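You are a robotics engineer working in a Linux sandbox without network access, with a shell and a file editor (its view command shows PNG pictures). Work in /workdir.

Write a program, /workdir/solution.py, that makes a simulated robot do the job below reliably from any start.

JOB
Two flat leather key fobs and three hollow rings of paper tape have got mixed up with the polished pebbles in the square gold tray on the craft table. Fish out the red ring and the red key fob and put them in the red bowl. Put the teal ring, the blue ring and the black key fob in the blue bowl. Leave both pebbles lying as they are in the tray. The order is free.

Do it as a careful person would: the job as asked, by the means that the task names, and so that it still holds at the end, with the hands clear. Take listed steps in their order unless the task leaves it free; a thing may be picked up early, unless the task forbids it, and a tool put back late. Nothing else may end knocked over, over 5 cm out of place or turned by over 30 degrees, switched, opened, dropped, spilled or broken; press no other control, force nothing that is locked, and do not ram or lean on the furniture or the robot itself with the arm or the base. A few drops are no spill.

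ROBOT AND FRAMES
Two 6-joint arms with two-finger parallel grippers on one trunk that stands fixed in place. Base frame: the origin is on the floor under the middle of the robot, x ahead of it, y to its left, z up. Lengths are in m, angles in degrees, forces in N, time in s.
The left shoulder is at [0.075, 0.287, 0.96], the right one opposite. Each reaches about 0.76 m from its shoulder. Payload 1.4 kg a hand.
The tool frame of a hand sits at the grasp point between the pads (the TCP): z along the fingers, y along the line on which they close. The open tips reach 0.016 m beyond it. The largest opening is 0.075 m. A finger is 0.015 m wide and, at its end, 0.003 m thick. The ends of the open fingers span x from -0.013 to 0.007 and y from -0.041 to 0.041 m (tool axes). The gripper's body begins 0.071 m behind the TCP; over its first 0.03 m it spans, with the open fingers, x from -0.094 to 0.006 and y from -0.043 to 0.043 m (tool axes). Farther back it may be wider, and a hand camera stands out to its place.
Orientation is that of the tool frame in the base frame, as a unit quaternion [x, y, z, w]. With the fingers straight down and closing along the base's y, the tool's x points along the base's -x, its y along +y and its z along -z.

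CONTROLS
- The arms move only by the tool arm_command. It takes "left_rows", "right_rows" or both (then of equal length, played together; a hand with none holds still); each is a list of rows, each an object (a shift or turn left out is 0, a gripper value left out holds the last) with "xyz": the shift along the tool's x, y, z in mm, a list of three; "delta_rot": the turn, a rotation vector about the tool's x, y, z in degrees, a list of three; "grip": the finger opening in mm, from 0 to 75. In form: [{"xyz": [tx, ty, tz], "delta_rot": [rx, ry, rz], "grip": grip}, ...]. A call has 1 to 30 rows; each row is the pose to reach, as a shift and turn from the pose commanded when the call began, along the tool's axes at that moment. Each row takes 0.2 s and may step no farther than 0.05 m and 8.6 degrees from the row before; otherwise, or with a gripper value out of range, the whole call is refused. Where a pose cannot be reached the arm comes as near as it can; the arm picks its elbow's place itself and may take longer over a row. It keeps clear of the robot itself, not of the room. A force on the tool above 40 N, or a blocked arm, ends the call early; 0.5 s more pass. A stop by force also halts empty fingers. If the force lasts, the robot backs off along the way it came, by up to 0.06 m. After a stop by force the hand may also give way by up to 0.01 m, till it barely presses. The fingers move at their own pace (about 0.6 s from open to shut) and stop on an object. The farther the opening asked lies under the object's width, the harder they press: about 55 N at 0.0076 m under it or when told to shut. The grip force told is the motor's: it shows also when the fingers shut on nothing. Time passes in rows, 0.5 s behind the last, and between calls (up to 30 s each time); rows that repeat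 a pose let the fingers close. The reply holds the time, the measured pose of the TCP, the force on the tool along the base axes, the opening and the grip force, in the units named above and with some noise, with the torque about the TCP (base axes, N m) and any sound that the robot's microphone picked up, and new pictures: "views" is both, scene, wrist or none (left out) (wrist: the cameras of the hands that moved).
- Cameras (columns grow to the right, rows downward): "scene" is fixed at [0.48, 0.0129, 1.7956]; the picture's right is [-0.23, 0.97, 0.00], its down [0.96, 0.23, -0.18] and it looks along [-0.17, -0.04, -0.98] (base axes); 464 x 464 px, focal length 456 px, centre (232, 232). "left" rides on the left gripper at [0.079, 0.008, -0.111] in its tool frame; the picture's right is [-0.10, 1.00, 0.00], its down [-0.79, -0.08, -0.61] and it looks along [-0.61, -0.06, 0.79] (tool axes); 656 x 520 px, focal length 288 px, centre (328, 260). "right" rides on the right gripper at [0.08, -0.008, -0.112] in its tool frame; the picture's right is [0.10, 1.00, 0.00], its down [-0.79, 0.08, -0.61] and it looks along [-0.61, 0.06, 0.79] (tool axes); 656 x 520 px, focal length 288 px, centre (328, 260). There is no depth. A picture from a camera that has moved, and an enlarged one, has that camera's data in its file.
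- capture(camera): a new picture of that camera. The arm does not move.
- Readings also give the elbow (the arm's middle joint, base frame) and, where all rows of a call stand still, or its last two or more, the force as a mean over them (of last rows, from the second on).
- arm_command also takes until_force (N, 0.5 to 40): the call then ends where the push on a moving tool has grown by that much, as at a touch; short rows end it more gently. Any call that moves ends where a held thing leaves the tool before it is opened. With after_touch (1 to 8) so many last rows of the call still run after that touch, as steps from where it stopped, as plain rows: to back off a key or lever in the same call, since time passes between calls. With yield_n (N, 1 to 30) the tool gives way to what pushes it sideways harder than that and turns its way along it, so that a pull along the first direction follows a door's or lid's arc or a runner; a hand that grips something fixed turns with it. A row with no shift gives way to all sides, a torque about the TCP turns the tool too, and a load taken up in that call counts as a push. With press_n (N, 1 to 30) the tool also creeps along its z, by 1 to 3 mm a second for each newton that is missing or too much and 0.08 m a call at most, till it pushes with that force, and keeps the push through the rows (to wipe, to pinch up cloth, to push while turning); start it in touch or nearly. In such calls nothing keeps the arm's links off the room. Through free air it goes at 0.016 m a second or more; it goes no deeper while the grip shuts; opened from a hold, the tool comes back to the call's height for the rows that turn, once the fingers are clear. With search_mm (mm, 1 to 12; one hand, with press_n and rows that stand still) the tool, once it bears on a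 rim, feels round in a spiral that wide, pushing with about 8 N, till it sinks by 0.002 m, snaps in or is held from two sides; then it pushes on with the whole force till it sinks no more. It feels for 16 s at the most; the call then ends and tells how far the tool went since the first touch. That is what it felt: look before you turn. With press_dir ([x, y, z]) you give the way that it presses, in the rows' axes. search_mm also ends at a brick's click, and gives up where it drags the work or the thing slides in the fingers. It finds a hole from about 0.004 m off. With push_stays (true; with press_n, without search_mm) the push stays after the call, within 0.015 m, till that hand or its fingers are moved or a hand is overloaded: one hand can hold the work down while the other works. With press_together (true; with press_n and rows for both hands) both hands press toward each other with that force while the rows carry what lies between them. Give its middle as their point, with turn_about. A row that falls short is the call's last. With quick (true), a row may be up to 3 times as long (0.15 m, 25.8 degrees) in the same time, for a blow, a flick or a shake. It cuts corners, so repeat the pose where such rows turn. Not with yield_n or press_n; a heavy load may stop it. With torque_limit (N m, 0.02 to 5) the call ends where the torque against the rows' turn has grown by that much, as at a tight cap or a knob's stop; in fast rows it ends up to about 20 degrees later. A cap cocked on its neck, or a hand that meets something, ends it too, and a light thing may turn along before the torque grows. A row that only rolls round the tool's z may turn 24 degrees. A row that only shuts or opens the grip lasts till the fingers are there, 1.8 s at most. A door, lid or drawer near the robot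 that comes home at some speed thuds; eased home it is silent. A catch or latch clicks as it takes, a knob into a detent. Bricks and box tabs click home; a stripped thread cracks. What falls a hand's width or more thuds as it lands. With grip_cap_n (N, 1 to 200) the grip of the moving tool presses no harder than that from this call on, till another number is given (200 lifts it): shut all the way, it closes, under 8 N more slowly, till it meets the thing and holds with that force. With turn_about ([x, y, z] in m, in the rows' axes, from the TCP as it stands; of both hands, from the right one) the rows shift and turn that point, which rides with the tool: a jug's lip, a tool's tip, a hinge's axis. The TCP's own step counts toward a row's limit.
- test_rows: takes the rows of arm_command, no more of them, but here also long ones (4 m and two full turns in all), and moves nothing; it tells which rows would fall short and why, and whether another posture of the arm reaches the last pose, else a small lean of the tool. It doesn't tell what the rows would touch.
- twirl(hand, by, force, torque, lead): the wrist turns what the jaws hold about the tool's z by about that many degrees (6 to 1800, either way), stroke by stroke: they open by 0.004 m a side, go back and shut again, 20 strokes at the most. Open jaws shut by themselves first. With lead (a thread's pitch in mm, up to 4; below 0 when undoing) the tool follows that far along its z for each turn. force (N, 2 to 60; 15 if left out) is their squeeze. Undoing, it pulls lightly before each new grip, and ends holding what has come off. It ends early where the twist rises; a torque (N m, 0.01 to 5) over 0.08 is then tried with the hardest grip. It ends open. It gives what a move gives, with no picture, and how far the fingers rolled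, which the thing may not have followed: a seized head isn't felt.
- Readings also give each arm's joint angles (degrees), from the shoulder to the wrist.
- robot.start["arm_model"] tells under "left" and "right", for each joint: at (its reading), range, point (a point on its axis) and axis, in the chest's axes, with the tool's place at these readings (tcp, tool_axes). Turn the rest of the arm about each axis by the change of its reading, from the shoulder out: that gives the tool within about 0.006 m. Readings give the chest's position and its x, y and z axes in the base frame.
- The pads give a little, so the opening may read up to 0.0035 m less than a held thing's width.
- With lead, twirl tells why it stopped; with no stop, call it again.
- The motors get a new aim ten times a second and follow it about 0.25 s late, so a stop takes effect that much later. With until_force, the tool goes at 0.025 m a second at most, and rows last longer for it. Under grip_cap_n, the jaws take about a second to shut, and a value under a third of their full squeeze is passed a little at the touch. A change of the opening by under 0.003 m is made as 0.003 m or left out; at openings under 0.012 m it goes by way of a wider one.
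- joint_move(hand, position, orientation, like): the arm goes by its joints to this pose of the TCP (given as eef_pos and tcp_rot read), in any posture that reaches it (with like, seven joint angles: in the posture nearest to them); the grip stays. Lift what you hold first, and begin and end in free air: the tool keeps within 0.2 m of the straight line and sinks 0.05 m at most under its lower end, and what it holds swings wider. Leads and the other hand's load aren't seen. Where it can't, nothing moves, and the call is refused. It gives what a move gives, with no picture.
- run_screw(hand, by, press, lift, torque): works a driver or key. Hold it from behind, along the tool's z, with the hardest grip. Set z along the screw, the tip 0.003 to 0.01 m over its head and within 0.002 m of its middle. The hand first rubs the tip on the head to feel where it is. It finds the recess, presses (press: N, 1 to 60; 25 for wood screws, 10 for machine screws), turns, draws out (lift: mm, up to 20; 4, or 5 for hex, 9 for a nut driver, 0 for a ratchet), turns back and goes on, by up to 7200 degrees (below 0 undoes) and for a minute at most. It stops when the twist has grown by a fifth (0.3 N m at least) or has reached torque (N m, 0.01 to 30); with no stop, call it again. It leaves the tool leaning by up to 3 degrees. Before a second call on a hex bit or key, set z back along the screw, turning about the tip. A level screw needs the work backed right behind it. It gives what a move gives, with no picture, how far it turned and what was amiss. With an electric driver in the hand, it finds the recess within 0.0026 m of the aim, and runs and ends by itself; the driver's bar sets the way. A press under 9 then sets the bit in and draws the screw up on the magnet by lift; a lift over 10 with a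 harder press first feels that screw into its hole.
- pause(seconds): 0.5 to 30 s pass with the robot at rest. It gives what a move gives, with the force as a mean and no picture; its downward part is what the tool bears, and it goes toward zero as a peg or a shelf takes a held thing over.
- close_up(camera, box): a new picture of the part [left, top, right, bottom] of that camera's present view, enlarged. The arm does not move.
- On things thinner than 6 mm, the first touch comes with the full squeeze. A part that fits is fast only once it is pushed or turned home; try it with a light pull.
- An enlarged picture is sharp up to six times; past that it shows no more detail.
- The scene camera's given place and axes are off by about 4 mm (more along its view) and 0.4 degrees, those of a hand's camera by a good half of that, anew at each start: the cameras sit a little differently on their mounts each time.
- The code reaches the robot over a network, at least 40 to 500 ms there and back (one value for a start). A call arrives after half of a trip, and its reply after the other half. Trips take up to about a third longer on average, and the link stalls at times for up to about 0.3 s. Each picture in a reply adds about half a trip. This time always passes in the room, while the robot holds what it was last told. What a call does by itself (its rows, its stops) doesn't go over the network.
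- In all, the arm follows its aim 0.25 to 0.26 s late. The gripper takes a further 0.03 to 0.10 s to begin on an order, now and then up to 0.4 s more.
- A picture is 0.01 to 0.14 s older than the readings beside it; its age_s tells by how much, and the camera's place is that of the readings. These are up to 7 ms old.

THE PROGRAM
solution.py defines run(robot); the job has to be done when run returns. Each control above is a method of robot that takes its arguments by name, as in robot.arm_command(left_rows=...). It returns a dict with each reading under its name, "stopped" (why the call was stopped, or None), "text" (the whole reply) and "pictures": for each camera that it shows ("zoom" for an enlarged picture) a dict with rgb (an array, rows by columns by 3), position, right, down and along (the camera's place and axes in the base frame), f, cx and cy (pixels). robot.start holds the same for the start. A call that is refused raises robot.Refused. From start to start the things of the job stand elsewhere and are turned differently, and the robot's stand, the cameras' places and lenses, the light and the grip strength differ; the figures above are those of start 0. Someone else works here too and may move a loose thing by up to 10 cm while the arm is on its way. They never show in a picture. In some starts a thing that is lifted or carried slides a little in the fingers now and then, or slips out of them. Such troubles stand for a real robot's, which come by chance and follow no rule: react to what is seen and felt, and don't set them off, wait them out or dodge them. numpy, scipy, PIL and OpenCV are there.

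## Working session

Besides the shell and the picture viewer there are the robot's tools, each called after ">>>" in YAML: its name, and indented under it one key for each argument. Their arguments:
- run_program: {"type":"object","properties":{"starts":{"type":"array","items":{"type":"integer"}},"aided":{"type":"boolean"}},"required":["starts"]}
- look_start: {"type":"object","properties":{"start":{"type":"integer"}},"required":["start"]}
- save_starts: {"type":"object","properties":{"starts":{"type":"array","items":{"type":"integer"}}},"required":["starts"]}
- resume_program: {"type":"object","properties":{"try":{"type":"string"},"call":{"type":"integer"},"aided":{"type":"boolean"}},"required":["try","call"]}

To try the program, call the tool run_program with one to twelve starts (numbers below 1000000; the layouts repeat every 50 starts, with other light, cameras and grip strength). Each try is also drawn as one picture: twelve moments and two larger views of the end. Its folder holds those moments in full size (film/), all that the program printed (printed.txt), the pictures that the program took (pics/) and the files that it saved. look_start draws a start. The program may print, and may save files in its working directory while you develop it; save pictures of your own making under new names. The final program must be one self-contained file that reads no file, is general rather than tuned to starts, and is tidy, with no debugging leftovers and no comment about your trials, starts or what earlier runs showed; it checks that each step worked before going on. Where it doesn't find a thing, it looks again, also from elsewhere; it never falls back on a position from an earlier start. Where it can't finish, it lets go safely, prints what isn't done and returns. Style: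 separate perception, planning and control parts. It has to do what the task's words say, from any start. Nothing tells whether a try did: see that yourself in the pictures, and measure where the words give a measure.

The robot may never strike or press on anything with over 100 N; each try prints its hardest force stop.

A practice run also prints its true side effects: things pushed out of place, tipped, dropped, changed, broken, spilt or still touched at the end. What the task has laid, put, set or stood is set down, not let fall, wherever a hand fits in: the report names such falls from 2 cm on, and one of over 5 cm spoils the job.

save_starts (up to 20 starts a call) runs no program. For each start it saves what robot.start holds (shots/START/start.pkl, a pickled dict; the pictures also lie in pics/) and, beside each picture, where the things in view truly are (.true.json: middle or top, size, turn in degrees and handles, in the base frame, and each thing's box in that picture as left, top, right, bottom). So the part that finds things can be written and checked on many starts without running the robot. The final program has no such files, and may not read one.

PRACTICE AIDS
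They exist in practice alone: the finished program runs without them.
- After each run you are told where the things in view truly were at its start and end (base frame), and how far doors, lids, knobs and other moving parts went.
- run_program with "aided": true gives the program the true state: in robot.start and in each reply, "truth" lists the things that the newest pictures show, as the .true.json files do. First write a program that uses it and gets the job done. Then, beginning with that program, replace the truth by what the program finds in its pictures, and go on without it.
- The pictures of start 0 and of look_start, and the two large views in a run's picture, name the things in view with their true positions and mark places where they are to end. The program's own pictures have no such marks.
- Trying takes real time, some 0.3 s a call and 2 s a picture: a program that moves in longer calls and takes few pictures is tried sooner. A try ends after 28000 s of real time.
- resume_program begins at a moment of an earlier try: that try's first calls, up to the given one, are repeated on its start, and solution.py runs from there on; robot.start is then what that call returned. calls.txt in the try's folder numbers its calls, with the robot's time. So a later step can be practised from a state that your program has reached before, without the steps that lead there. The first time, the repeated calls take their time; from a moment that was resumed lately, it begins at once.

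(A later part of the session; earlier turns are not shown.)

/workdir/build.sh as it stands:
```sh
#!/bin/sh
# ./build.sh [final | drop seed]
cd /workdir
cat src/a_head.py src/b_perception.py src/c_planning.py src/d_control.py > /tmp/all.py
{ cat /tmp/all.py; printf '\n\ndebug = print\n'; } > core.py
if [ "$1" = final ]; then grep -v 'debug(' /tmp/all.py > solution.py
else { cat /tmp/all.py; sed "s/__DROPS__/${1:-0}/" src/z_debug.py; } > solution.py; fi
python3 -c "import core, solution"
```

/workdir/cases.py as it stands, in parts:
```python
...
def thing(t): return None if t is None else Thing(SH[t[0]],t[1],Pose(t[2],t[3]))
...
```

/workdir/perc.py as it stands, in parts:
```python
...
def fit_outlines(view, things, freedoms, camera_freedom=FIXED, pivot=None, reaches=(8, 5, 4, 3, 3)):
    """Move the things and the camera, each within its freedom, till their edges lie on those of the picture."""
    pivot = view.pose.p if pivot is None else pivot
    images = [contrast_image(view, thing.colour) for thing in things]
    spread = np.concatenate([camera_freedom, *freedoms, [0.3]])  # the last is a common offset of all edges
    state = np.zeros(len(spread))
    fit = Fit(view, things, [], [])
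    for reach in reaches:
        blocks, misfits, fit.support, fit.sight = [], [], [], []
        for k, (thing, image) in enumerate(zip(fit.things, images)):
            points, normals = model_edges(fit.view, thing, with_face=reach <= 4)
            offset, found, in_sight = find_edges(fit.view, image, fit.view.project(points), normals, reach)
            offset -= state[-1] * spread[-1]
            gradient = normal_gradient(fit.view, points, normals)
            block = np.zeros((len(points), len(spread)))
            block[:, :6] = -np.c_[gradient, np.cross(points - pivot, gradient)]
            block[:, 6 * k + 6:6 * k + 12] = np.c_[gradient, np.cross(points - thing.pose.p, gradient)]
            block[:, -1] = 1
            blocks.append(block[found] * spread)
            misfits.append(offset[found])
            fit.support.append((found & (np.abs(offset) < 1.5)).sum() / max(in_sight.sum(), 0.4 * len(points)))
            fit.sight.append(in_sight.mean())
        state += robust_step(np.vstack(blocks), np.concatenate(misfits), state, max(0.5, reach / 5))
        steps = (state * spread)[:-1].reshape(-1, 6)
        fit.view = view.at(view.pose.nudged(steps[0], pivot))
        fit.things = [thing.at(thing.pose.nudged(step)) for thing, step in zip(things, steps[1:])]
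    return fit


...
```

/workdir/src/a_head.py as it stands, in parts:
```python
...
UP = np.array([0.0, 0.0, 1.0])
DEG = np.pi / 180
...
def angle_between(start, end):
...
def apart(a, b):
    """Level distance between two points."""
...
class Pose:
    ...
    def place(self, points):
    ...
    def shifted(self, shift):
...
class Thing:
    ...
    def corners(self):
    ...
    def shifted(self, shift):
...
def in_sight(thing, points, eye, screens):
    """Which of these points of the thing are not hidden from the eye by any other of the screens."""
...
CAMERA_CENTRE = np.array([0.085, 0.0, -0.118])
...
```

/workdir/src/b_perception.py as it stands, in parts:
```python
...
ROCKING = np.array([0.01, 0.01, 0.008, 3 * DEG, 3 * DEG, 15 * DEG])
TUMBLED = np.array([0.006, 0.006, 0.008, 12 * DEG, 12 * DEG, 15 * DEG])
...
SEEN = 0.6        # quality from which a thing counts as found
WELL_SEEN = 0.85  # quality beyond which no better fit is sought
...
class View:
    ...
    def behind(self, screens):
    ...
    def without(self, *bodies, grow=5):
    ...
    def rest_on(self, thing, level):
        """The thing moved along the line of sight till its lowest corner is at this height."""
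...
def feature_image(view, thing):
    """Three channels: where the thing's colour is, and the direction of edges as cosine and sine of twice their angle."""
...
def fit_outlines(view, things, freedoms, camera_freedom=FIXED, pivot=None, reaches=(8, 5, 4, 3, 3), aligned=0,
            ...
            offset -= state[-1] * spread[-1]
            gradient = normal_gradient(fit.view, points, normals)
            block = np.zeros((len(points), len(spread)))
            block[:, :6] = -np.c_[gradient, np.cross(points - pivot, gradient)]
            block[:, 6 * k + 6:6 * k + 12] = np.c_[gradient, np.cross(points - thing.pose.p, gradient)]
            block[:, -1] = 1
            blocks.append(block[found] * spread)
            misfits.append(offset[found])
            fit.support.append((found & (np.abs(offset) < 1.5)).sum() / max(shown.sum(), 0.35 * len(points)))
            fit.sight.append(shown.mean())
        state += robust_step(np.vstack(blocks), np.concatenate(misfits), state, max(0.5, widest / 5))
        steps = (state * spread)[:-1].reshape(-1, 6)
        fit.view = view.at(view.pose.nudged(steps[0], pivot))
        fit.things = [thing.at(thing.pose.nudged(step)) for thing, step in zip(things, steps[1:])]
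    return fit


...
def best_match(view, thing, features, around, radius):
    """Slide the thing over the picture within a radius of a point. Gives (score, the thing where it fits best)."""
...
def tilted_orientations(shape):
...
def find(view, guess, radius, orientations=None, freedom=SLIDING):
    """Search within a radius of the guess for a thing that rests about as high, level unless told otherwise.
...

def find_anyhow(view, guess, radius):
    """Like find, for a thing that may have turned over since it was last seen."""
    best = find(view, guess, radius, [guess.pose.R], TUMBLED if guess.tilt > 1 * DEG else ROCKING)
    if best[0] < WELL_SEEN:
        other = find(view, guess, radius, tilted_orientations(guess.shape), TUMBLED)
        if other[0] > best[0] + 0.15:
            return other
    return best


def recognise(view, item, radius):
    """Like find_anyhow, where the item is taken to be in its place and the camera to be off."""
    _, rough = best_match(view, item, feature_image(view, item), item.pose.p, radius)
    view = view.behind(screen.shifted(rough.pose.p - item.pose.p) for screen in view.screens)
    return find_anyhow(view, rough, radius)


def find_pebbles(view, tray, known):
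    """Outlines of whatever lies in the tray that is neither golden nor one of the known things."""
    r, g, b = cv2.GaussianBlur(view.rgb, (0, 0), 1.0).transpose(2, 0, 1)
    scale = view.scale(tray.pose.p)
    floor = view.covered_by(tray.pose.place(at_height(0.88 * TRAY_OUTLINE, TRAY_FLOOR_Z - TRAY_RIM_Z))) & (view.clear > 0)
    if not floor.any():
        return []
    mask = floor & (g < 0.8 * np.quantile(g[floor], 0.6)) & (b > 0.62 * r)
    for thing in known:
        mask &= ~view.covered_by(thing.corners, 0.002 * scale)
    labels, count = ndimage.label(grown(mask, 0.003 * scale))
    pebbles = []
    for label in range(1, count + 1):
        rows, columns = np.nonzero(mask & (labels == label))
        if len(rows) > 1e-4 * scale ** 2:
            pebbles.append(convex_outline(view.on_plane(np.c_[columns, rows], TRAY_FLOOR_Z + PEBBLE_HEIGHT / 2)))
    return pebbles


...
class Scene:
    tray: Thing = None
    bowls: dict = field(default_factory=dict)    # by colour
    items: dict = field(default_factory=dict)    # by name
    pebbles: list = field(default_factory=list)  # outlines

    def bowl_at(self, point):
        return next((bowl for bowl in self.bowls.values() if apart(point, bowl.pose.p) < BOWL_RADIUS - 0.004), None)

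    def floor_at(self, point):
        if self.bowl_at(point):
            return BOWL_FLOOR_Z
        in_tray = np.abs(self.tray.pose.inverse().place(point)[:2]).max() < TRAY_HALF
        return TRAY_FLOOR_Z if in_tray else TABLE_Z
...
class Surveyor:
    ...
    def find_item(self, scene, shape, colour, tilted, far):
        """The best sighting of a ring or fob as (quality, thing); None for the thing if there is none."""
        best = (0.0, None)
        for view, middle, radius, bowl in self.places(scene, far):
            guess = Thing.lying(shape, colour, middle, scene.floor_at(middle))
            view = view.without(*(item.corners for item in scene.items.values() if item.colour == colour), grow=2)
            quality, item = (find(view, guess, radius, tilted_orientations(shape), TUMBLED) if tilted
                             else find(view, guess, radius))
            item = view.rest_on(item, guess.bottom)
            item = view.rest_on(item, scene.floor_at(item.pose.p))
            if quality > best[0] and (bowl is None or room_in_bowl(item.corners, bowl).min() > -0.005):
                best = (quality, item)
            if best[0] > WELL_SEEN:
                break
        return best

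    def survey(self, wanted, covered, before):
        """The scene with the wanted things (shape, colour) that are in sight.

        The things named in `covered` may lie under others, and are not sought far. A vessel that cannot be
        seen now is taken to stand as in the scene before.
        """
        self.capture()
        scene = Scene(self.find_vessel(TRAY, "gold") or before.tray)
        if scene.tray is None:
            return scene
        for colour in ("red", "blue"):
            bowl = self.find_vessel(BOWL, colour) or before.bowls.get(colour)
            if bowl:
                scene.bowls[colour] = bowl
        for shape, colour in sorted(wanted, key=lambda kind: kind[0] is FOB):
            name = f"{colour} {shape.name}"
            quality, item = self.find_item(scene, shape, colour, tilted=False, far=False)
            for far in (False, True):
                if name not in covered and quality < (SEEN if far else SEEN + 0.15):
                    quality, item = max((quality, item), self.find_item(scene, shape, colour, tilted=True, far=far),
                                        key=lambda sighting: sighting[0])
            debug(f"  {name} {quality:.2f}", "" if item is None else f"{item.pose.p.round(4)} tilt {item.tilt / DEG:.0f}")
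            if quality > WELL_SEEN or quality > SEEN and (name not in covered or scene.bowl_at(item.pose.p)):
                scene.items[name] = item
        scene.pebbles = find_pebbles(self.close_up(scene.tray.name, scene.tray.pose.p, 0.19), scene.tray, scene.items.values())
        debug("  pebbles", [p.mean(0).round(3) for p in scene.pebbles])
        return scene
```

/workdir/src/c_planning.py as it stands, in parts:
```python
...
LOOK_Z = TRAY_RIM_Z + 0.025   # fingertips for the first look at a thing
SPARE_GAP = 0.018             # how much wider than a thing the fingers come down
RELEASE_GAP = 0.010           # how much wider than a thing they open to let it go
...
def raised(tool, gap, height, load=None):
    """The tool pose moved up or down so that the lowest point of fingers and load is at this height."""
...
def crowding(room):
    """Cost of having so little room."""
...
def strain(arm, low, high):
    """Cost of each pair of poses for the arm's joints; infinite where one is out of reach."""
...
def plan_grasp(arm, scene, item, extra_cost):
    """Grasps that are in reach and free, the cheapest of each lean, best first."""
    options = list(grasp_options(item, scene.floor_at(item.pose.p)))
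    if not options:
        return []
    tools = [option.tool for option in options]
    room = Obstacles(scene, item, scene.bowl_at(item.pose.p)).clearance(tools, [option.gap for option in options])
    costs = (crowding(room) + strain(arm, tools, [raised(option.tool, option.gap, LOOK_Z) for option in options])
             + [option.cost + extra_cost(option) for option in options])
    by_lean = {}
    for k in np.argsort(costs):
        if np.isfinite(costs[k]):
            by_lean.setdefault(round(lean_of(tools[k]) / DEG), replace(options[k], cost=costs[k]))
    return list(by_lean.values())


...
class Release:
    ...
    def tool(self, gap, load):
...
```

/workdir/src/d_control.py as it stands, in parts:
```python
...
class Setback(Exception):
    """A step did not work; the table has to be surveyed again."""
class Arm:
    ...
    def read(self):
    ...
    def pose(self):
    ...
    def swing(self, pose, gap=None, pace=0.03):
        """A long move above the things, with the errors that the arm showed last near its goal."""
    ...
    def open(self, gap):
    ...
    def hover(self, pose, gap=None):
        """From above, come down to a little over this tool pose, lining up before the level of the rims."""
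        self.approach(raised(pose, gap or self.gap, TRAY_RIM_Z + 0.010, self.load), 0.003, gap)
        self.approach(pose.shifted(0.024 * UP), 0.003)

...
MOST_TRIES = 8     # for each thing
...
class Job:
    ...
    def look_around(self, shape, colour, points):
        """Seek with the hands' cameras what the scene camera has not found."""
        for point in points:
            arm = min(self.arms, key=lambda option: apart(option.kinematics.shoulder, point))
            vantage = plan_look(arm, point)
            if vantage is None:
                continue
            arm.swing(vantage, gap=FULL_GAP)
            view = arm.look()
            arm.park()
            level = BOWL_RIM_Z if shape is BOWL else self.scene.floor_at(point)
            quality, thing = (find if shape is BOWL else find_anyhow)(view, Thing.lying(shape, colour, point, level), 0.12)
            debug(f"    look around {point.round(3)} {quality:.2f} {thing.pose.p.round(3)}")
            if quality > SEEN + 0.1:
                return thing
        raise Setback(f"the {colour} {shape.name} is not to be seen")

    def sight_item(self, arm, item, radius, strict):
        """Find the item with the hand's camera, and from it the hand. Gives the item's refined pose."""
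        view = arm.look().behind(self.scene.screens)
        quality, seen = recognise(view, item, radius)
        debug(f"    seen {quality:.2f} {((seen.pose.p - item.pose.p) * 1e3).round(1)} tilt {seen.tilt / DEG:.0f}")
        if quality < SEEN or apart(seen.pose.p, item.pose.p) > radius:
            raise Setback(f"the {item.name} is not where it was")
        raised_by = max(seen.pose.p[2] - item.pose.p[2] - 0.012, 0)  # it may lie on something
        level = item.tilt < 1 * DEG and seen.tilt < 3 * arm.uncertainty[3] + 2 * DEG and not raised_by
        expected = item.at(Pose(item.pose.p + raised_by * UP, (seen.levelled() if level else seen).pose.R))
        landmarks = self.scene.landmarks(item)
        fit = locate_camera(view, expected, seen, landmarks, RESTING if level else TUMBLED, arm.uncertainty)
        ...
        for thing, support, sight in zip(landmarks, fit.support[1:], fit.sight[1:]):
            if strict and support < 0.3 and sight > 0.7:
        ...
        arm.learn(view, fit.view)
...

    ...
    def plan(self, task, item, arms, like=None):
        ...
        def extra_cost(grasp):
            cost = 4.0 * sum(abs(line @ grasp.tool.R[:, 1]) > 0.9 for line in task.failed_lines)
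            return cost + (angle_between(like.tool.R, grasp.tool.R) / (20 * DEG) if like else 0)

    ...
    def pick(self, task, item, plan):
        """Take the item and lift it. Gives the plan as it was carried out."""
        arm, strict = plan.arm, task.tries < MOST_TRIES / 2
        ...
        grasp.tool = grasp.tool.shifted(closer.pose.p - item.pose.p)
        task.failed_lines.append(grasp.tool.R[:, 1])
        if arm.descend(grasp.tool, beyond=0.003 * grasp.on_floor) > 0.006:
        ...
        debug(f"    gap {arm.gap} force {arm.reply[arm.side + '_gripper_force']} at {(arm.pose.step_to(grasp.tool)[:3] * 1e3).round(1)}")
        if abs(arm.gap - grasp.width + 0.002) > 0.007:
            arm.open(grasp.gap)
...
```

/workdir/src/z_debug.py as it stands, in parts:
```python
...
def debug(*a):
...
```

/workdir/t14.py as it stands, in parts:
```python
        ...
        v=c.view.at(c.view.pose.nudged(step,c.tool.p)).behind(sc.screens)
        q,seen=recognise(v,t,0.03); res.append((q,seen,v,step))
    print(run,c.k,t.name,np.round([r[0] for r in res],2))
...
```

View /tmp/o1.png

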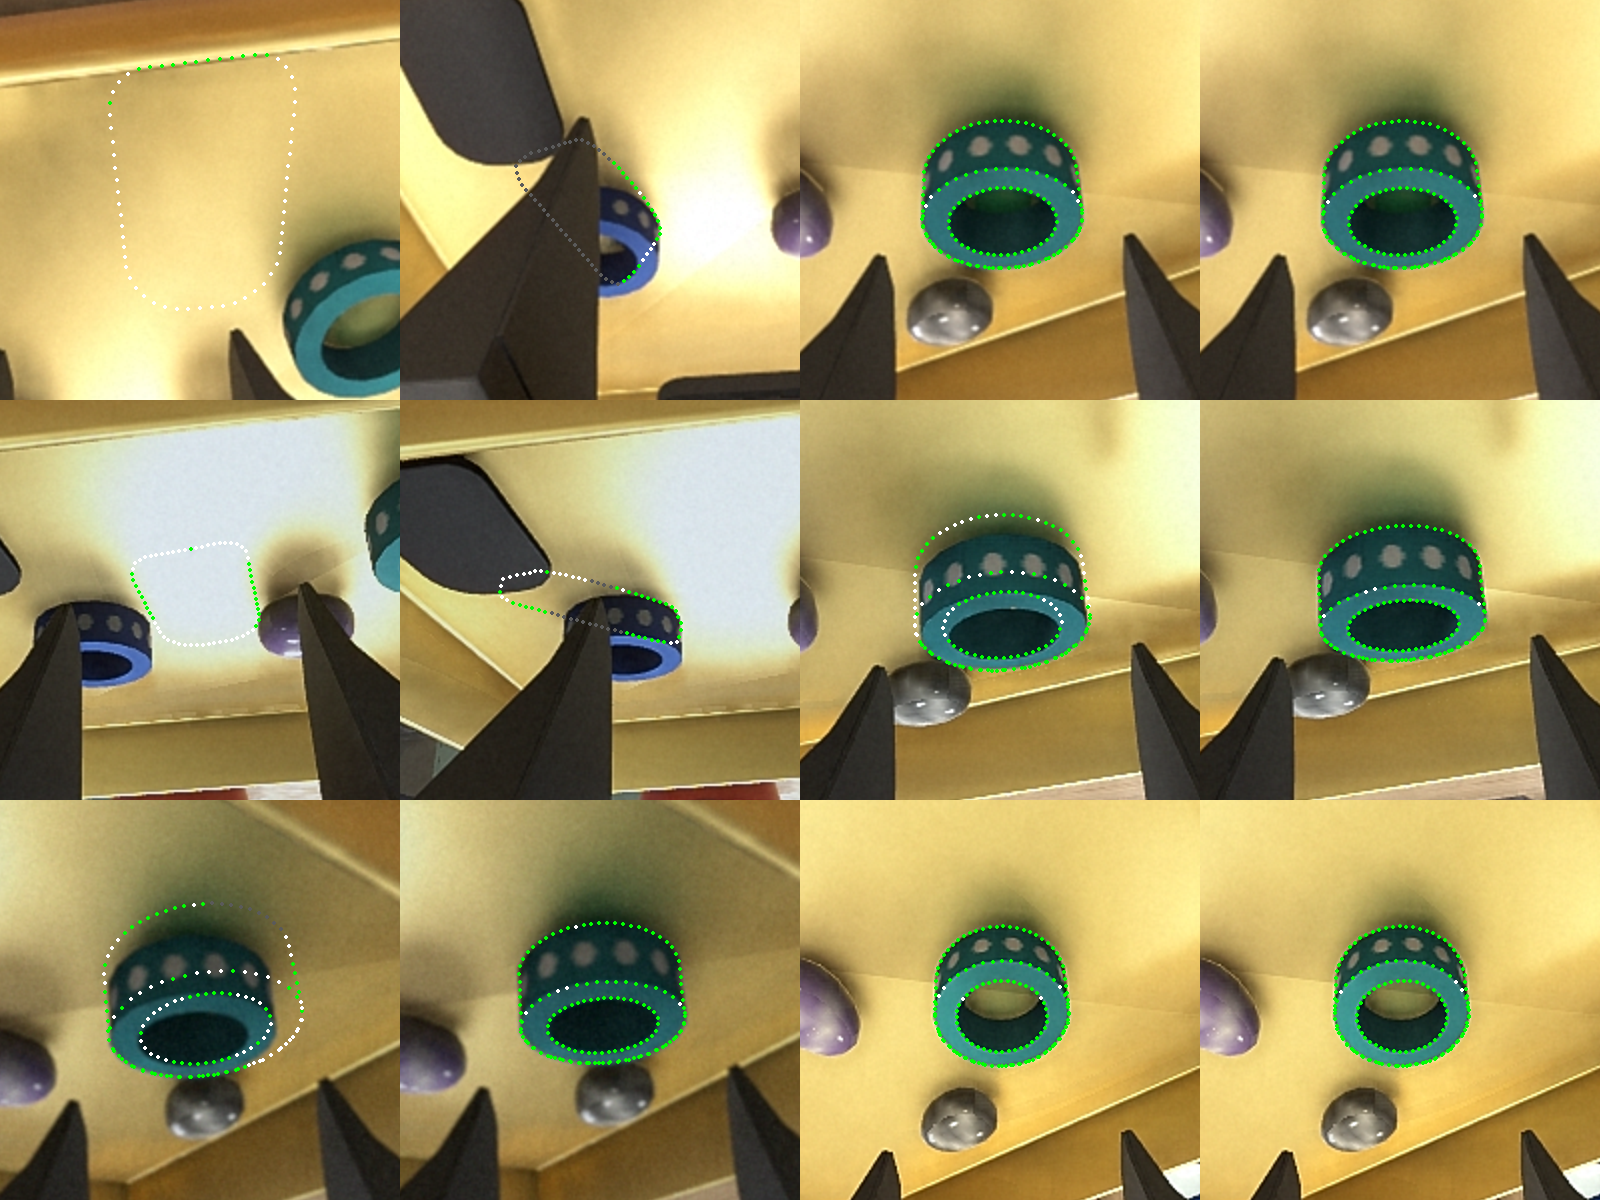

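```bash
cd /workdir && cat > ed.py <<'EOF'
A,B,C,D,Z=['/workdir/src/'+n for n in('a_head.py','b_perception.py','c_planning.py','d_control.py','z_debug.py')]
def sub(path, old, new):
    s=open(path).read(); assert s.count(old)==1,(path,old,s.count(old)); open(path,'w').write(s.replace(old,new))
def between(path, start, end, new):
    s=open(path).read(); assert s.count(start)==1,(start,s.count(start)); i=s.index(start); j=s.index(end,i); open(path,'w').write(s[:i]+new+s[j:])
EOF
python3 - <<'EOF'
from ed import *
sub(B,"0.35 * len(points)","0.4 * len(points)")
between(B,"def find_anyhow(","def find_pebbles(",'''def find_anyhow(view, guess, radius):
    """Like find, for a thing that may lie tilted."""
    level = find(view, guess, radius)
    if level[0] > WELL_SEEN:
        return level
    tilted = find(view, guess, radius, tilted_orientations(guess.shape), TUMBLED)
    return tilted if tilted[0] > level[0] + 0.05 else level


def recognise(view, item, radius, earlier_view):
    """Find a known item from a camera whose place may be off by the radius. Gives (quality, the item as seen).

    It is taken to lie in another way than was thought only where the earlier view of it allows that too.
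    """
    _, rough = best_match(view, item, feature_image(view, item), item.pose.p, radius)
    view = view.behind(screen.shifted(rough.pose.p - item.pose.p) for screen in view.screens)
    best = (-1.0, item)
    for height in (0.0, -0.009, 0.009, 0.018):
        sighting = find(view, view.rest_on(rough, rough.bottom + height), 0.012, [item.pose.R],
                        TUMBLED if item.tilt > 1 * DEG else ROCKING)
        best = max(best, sighting, key=lambda option: option[0])
        if best[0] > WELL_SEEN:
            return best
    quality, tumbled = find(view, item, radius, tilted_orientations(item.shape), TUMBLED)
    quality = min(quality, find(earlier_view, item, 0.012, [tumbled.pose.R], ROCKING)[0])
    return (quality, tumbled) if quality > best[0] + 0.05 else best


''')
sub(B,'''    items: dict = field(default_factory=dict)    # by name
''','''    items: dict = field(default_factory=dict)    # by name
    views: dict = field(default_factory=dict)    # by name, the picture in which each item was found
''')
sub(B,'''        """The best sighting of a ring or fob as (quality, thing); None for the thing if there is none."""
        best = (0.0, None)
''','''        """The best sighting of a ring or fob as (quality, thing, view); the quality is 0 if there is none."""
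        best = (0.0, None, None)
''')
sub(B,'''            view = view.without(*(item.corners for item in scene.items.values() if item.colour == colour), grow=2)
''','''            alike = [item.corners for item in scene.items.values() if item.colour == colour]
            view = view.without(*alike, grow=2).behind([scene.tray])
''')
sub(B,"                best = (quality, item)\n","                best = (quality, item, view)\n")
between(B,"            quality, item = self.find_item(scene, shape, colour, tilted=False","            debug(f\"  {name} {quality",'''            best = self.find_item(scene, shape, colour, tilted=False, far=False)
            for far in (False, True):
                if name not in covered and best[0] < (SEEN if far else SEEN + 0.15):
                    best = max(best, self.find_item(scene, shape, colour, tilted=True, far=far), key=lambda option: option[0])
            quality, item, view = best
''')
sub(B,"                scene.items[name] = item\n","                scene.items[name], scene.views[name] = item, view\n")

sub(C,'''    costs = (crowding(room) + strain(arm, tools, [raised(option.tool, option.gap, LOOK_Z) for option in options])
             + [option.cost + extra_cost(option) for option in options])
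''','''    eyes = np.array([[tool.place(CAMERA_CENTRE) + HOVER * UP] for tool in tools])
    hidden = 1 - in_sight(item, item.corners[::6], eyes, scene.screens).mean(1)
    costs = (crowding(room) + strain(arm, tools, [raised(option.tool, option.gap, LOOK_Z) for option in options])
             + (hidden / 0.3) ** 2 + [option.cost + extra_cost(option) for option in options])
''')
sub(C,'''SPARE_GAP = 0.018 ''','''HOVER = 0.024                 # height over its goal from which the hand takes its last look
SPARE_GAP = 0.018 ''')
sub(D,"pose.shifted(0.024 * UP)","pose.shifted(HOVER * UP)")
sub(D,'''            if quality > SEEN + 0.1:
                return thing
''','''            if quality > SEEN + 0.1:
                self.scene.views[thing.name] = view
                return thing
''')
sub(D,"recognise(view, item, radius)","recognise(view, item, radius, self.scene.views[item.name])")
sub(D,"        if quality < SEEN or apart(seen.pose.p, item.pose.p) > radius:","        if quality < SEEN + 0.15 * strict or apart(seen.pose.p, item.pose.p) > radius:")
sub(D,"cost = 4.0 * sum(","cost = 2.5 * sum(")
between(D,'''        """Take the item and lift it.''',"        task.failed_lines.append",'''        """Take hold of the item. Gives the plan as it was carried out."""
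        arm, strict = plan.arm, task.tries < MOST_TRIES / 2
        for _ in range(3):
            arm.swing(raised(plan.grasp.tool, plan.grasp.gap, LOOK_Z), gap=plan.grasp.gap)
            item = self.sight_item(arm, item, 0.03, strict)
            before, plan = plan, self.plan(task, item, [arm], like=plan.grasp)
            if angle_between(before.grasp.tool.R, plan.grasp.tool.R) < 25 * DEG:
                break
        else:
            raise Setback(f"it is not clear how the {item.name} lies")
        grasp = plan.grasp
        arm.hover(grasp.tool, grasp.gap)
        closer = self.sight_item(arm, item, 0.012, strict)
        leeway = 0.004 + 0.008 * np.sin(closer.tilt)
        if abs(np.ptp(closer.corners @ grasp.tool.R[:, 1]) - grasp.width) > leeway:
            raise Setback(f"the {item.name} does not lie as it did")
        grasp.tool = grasp.tool.shifted(closer.pose.p - item.pose.p)
''')
sub(D,"abs(arm.gap - grasp.width + 0.002) > 0.007","abs(arm.gap - grasp.width + 0.001) > leeway")
EOF
./build.sh; grep -h '^    gap' runs/00[56]*/debug.txt | awk '{print $2}' | sort | uniq -c | awk '{printf "%s x%s, ",$2,$1}'; grep -h -o 'width 0.0[0-9]*' runs/00[56]*/debug.txt | sort | uniq -c
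```

```text
0.0 x2, 0.0391 x1, 0.0392 x3, 0.0393 x4, 0.0394 x1, 0.0395 x8, 0.0396 x1, 0.0405 x1, 0.0406 x4, 0.0408 x1, 0.0409 x1, 0.041 x1, 0.0416 x1, 0.0418 x3, 0.042 x1, 0.0422 x2, 0.0432 x2, 0.0433 x3, 0.0434 x1, 0.0435 x3, 0.0436 x2, 0.0437 x1, 0.0594 x1, 0.0613 x1, 0.064 x1,      51 width 0.040
     55 width 0.044
      1 width 0.052
      2 width 0.054
      5 width 0.055
      7 width 0.060
      2 width 0.061
```

```bash
cd /workdir && python3 - <<'EOF'
from ed import *
sub(B,"    level = find(view, guess, radius)\n","    level = find(view, guess, radius, freedom=ROCKING)\n")
EOF
./build.sh; sed -i 's/recognise(v,t,0.03)/recognise(v,t,0.03,getattr(c,"earlier",{}).get(t.name,c.view))/' t11.py t13.py t14.py; python3 t14.py /tmp/o1.png 006_start7:213,84 005_start2:109; cp core.py old/core_007.py; ./build.sh 11
```

```text
006_start7 84 red key fob [1.   1.   0.97 1.   1.   0.86 0.97 1.   1.   1.   1.   1.   0.97 0.97 1.   1.  ]
   0.86 [10. -5. -2.] 4 [11. -6. -2.  5.  2.  2.]
   1.0 [ 3. -2. -2.] 1 [ 4.  1. -0. -1.  3. -6.]
006_start7 213 teal ring [0.98 0.97 0.98 0.97 0.76 0.97 0.97 0.97 0.97 0.96 0.97 0.97 0.97 0.96 0.98 0.98]
   0.76 [ -2.  -4. -13.] 2 [  8.  -8. -12.   2.   6.  -3.]
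   0.98 [-4.  2. -9.] 1 [-4.  0. -8.  0. -1.  3.]
005_start2 109 teal ring [0.96 0.96 0.96 0.96 0.96 0.96 0.97 0.97 0.96 0.95 0.97 0.97 0.95 0.76 0.96 0.94]
   0.76 [ -4.  10. -13.] 6 [ -3.   2. -12.   8.  -2.  -2.]
   0.97 [ 5. -0. -6.] 4 [ 2. -1. -4.  2. -4. -3.]
```

>>> run_program:
  starts: [8,9,10]

```text
start 8: the program ran to its end; ended at 690 s after 337 calls; force stops 0; side effects: none; picture: runs/007_start8/film.png
truly, at the start (base frame, m): paper tape roll middle [0.525, -0.05, 0.812], turned 90.0 degrees; cat bowl middle [0.469, -0.309, 0.82], turned 52.0 degrees; paper tape roll middle [0.525, 0.055, 0.812], turned 90.0 degrees; cat bowl middle [0.466, 0.301, 0.82], turned 31.0 degrees; paper tape roll middle [0.41, 0.0, 0.812], turned 90.0 degrees; leather key fob middle [0.455, 0.065, 0.806], turned -180.0 degrees; leather key fob middle [0.455, -0.065, 0.806], turned -180.0 degrees; badge blank middle [0.68, 0.32, 0.802], turned 90.0 degrees; leather key fob middle [0.68, -0.28, 0.802], turned 90.0 degrees; felt flower middle [0.66, -0.19, 0.804], turned 90.0 degrees; badge blank middle [0.68, 0.38, 0.802], turned 90.0 degrees; wooden heart plaque middle [0.695, 0.22, 0.804], turned 90.0 degrees; gold tray middle [0.475, 0.0, 0.822], turned 90.0 degrees; polished pebble middle [0.49, 0.002, 0.813], turned 180.0 degrees; polished pebble middle [0.565, 0.003, 0.813], turned 90.0 degrees; leftover yarn ball middle [0.66, -0.53, 0.825], turned 90.0 degrees
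truly, at the end (base frame, m): paper tape roll middle [0.478, -0.299, 0.816], turned 46.0 degrees; cat bowl middle [0.469, -0.309, 0.82], turned 52.0 degrees; paper tape roll middle [0.49, 0.298, 0.816], turned 145.0 degrees; cat bowl middle [0.466, 0.301, 0.82], turned 31.0 degrees; paper tape roll middle [0.44, 0.303, 0.816], turned -116.0 degrees; leather key fob middle [0.46, 0.301, 0.807], turned -80.0 degrees; leather key fob middle [0.467, -0.308, 0.807], turned 90.0 degrees
Setback: the red key fob is not where it was
Setback: test drop
Setback: test drop
Setback: test drop
Setback: test drop
Setback: the teal ring is not where it was
Setback: test drop
Done: all five things were set down and seen in their bowls.

start 9: the program ran to its end; ended at 806 s after 411 calls; force stops 0; side effects: cat bowl blue tipped; cat bowl blue on the floor; my washi on the floor; gold tray was pushed out of place; my stone was pushed out of place; cat bowl blue was pushed out of place; picture: runs/007_start9/film.png
truly, at the start (base frame, m): paper tape roll middle [0.475, -0.05, 0.812], turned 90.0 degrees; cat bowl middle [0.433, -0.295, 0.82], turned 135.0 degrees; paper tape roll middle [0.475, 0.055, 0.812], turned 90.0 degrees; cat bowl middle [0.464, 0.279, 0.82], turned 130.0 degrees; paper tape roll middle [0.36, 0.0, 0.812], turned 90.0 degrees; leather key fob middle [0.405, 0.065, 0.806], turned -180.0 degrees; leather key fob middle [0.405, -0.065, 0.806], turned -180.0 degrees; gold tray middle [0.425, 0.0, 0.822], turned 90.0 degrees; polished pebble middle [0.44, 0.002, 0.813], turned 180.0 degrees; polished pebble middle [0.515, 0.003, 0.813], turned 90.0 degrees; felt flower middle [0.61, -0.19, 0.804], turned 90.0 degrees; wooden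 star plaque middle [0.636, -0.11, 0.804], turned 90.0 degrees; resin pendant mould middle [0.62, -0.01, 0.808], turned 90.0 degrees; leather key fob middle [0.63, -0.28, 0.802], turned 90.0 degrees; resin pendant mould middle [0.62, 0.06, 0.808], turned 90.0 degrees
truly, at the end (base frame, m): paper tape roll middle [0.431, -0.452, 0.816], turned 155.0 degrees; cat bowl middle [0.431, -0.453, 0.82], turned -161.0 degrees; paper tape roll middle [0.147, 0.313, 0.008], turned 80.0 degrees; paper tape roll middle [0.445, 0.239, 0.812], turned -101.0 degrees; leather key fob middle [0.4, 0.207, 0.806], turned -69.0 degrees; leather key fob middle [0.431, -0.453, 0.807], turned -27.0 degrees; gold tray middle [0.447, 0.343, 0.822], turned -160.0 degrees; polished pebble middle [0.378, 0.231, 0.815], turned 27.0 degrees; polished pebble middle [0.375, 0.198, 0.817], turned -73.0 degrees; leftover yarn ball middle [0.61, -0.53, 0.825], turned 90.0 degrees; thread spool middle [0.63, 0.53, 0.826], turned 90.0 degrees; badge blank middle [0.625, 0.493, 0.802], turned 108.0 degrees; thread spool middle [0.63, 0.58, 0.826], turned 90.0 degrees; badge blank middle [0.626, 0.45, 0.802], turned -53.0 degrees
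truly, parts that move: yarn winder cone turns from 0 (shut) to 360 (open) degrees: 0 at the start, 0 to 0 on the way, 0 at the end; eyelet press ram slides from 0 (shut) to 40 (open) mm: -0 at the start, -0 to -0 on the way, -0 at the end
Setback: test drop
Setback: test drop
Setback: the red ring cannot be brought to the red bowl
Setback: the black key fob is not where it was
Setback: the black key fob is not where it was
Setback: the black key fob is not where it was
Setback: the black key fob has left the fingers
Setback: the fingers missed the black key fob
Setback: the fingers missed the black key fob
Setback: the fingers missed the black key fob
Setback: the fingers missed the black key fob
Setback: test drop
Setback: test drop
Setback: there is no way to take the blue ring
Setback: there is no way to take the blue ring
Setback: there is no way to take the blue ring
Setback: there is no way to take the blue ring
Not done: the black key fob was not seen in the blue bowl.
Not done properly: the blue ring fell into the blue bowl and could not be set down anew.

start 10: the program ran to its end; ended at 1365 s after 491 calls; force stops 0; side effects: key fob red was dropped, not set down; leather key fob was let fall 5 cm into its place; picture: runs/007_start10/film.png
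truly, at the start (base frame, m): paper tape roll middle [0.525, -0.05, 0.812], turned 90.0 degrees; cat bowl middle [0.491, -0.227, 0.82], turned 15.0 degrees; paper tape roll middle [0.525, 0.055, 0.812], turned 90.0 degrees; cat bowl middle [0.529, 0.297, 0.82], turned -116.0 degrees; paper tape roll middle [0.41, 0.0, 0.812], turned 90.0 degrees; leather key fob middle [0.455, 0.065, 0.806], turned -180.0 degrees; leather key fob middle [0.455, -0.065, 0.806], turned -180.0 degrees; badge blank middle [0.68, 0.32, 0.802], turned 90.0 degrees; leather key fob middle [0.68, -0.28, 0.802], turned 90.0 degrees; felt flower middle [0.66, -0.19, 0.804], turned 90.0 degrees; badge blank middle [0.68, 0.38, 0.802], turned 90.0 degrees; wooden heart plaque middle [0.695, 0.22, 0.804], turned 90.0 degrees; gold tray middle [0.475, 0.0, 0.822], turned 90.0 degrees; polished pebble middle [0.49, 0.002, 0.813], turned 180.0 degrees; badge blank middle [0.68, 0.44, 0.802], turned 90.0 degrees; polished pebble middle [0.565, 0.003, 0.813], turned 90.0 degrees
truly, at the end (base frame, m): paper tape roll middle [0.523, -0.163, 0.82], turned 159.0 degrees; cat bowl middle [0.491, -0.227, 0.82], turned 15.0 degrees; paper tape roll middle [0.555, 0.297, 0.816], turned -175.0 degrees; cat bowl middle [0.529, 0.297, 0.82], turned -116.0 degrees; paper tape roll middle [0.528, 0.269, 0.828], turned 123.0 degrees; leather key fob middle [0.525, 0.297, 0.807], turned 90.0 degrees; leather key fob middle [0.491, -0.228, 0.807], turned 98.0 degrees
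truly, parts that move: eyelet press ram slides from 0 (shut) to 40 (open) mm: -0 at the start, -0 to -0 on the way, -0 at the end; badge press ram slides from 0 (shut) to 40 (open) mm: -0 at the start, -0 to -0 on the way, -0 at the end; badge press lever turns from 0 (shut) to 48 (open) degrees: -0 at the start, -0 to -0 on the way, -0 at the end; sewing machine power switch turns from 0 (shut) to 24 (open) degrees: -0 at the start, -0 to -0 on the way, -0 at the end; sewing machine stitch length dial turns from -60 (shut) to 60 (open) degrees: 0 at the start, 0 to 0 on the way, 0 at the end
Setback: test drop
Setback: the red key fob is not where it was
Setback: test drop
Setback: the red ring is not where it was
Setback: the red ring is not where it was
Setback: the red ring is not where it was
Setback: the red ring is not where it was
Setback: the red ring is not where it was
Setback: the red ring is not where it was
Setback: the red ring is not where it was
Setback: test drop
Setback: test drop
Setback: test drop
Setback: the blue ring is not where it was
Setback: there is no way to take the blue ring
Setback: there is no way to take the blue ring
Setback: the blue ring is not to be seen
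Setback: the blue ring is not where it was
Setback: the blue ring is not where it was
Setback: the blue ring is not where it was
Not done: the red ring was not seen in the red bowl.
Not done: the blue ring was not seen in the blue bowl.
```

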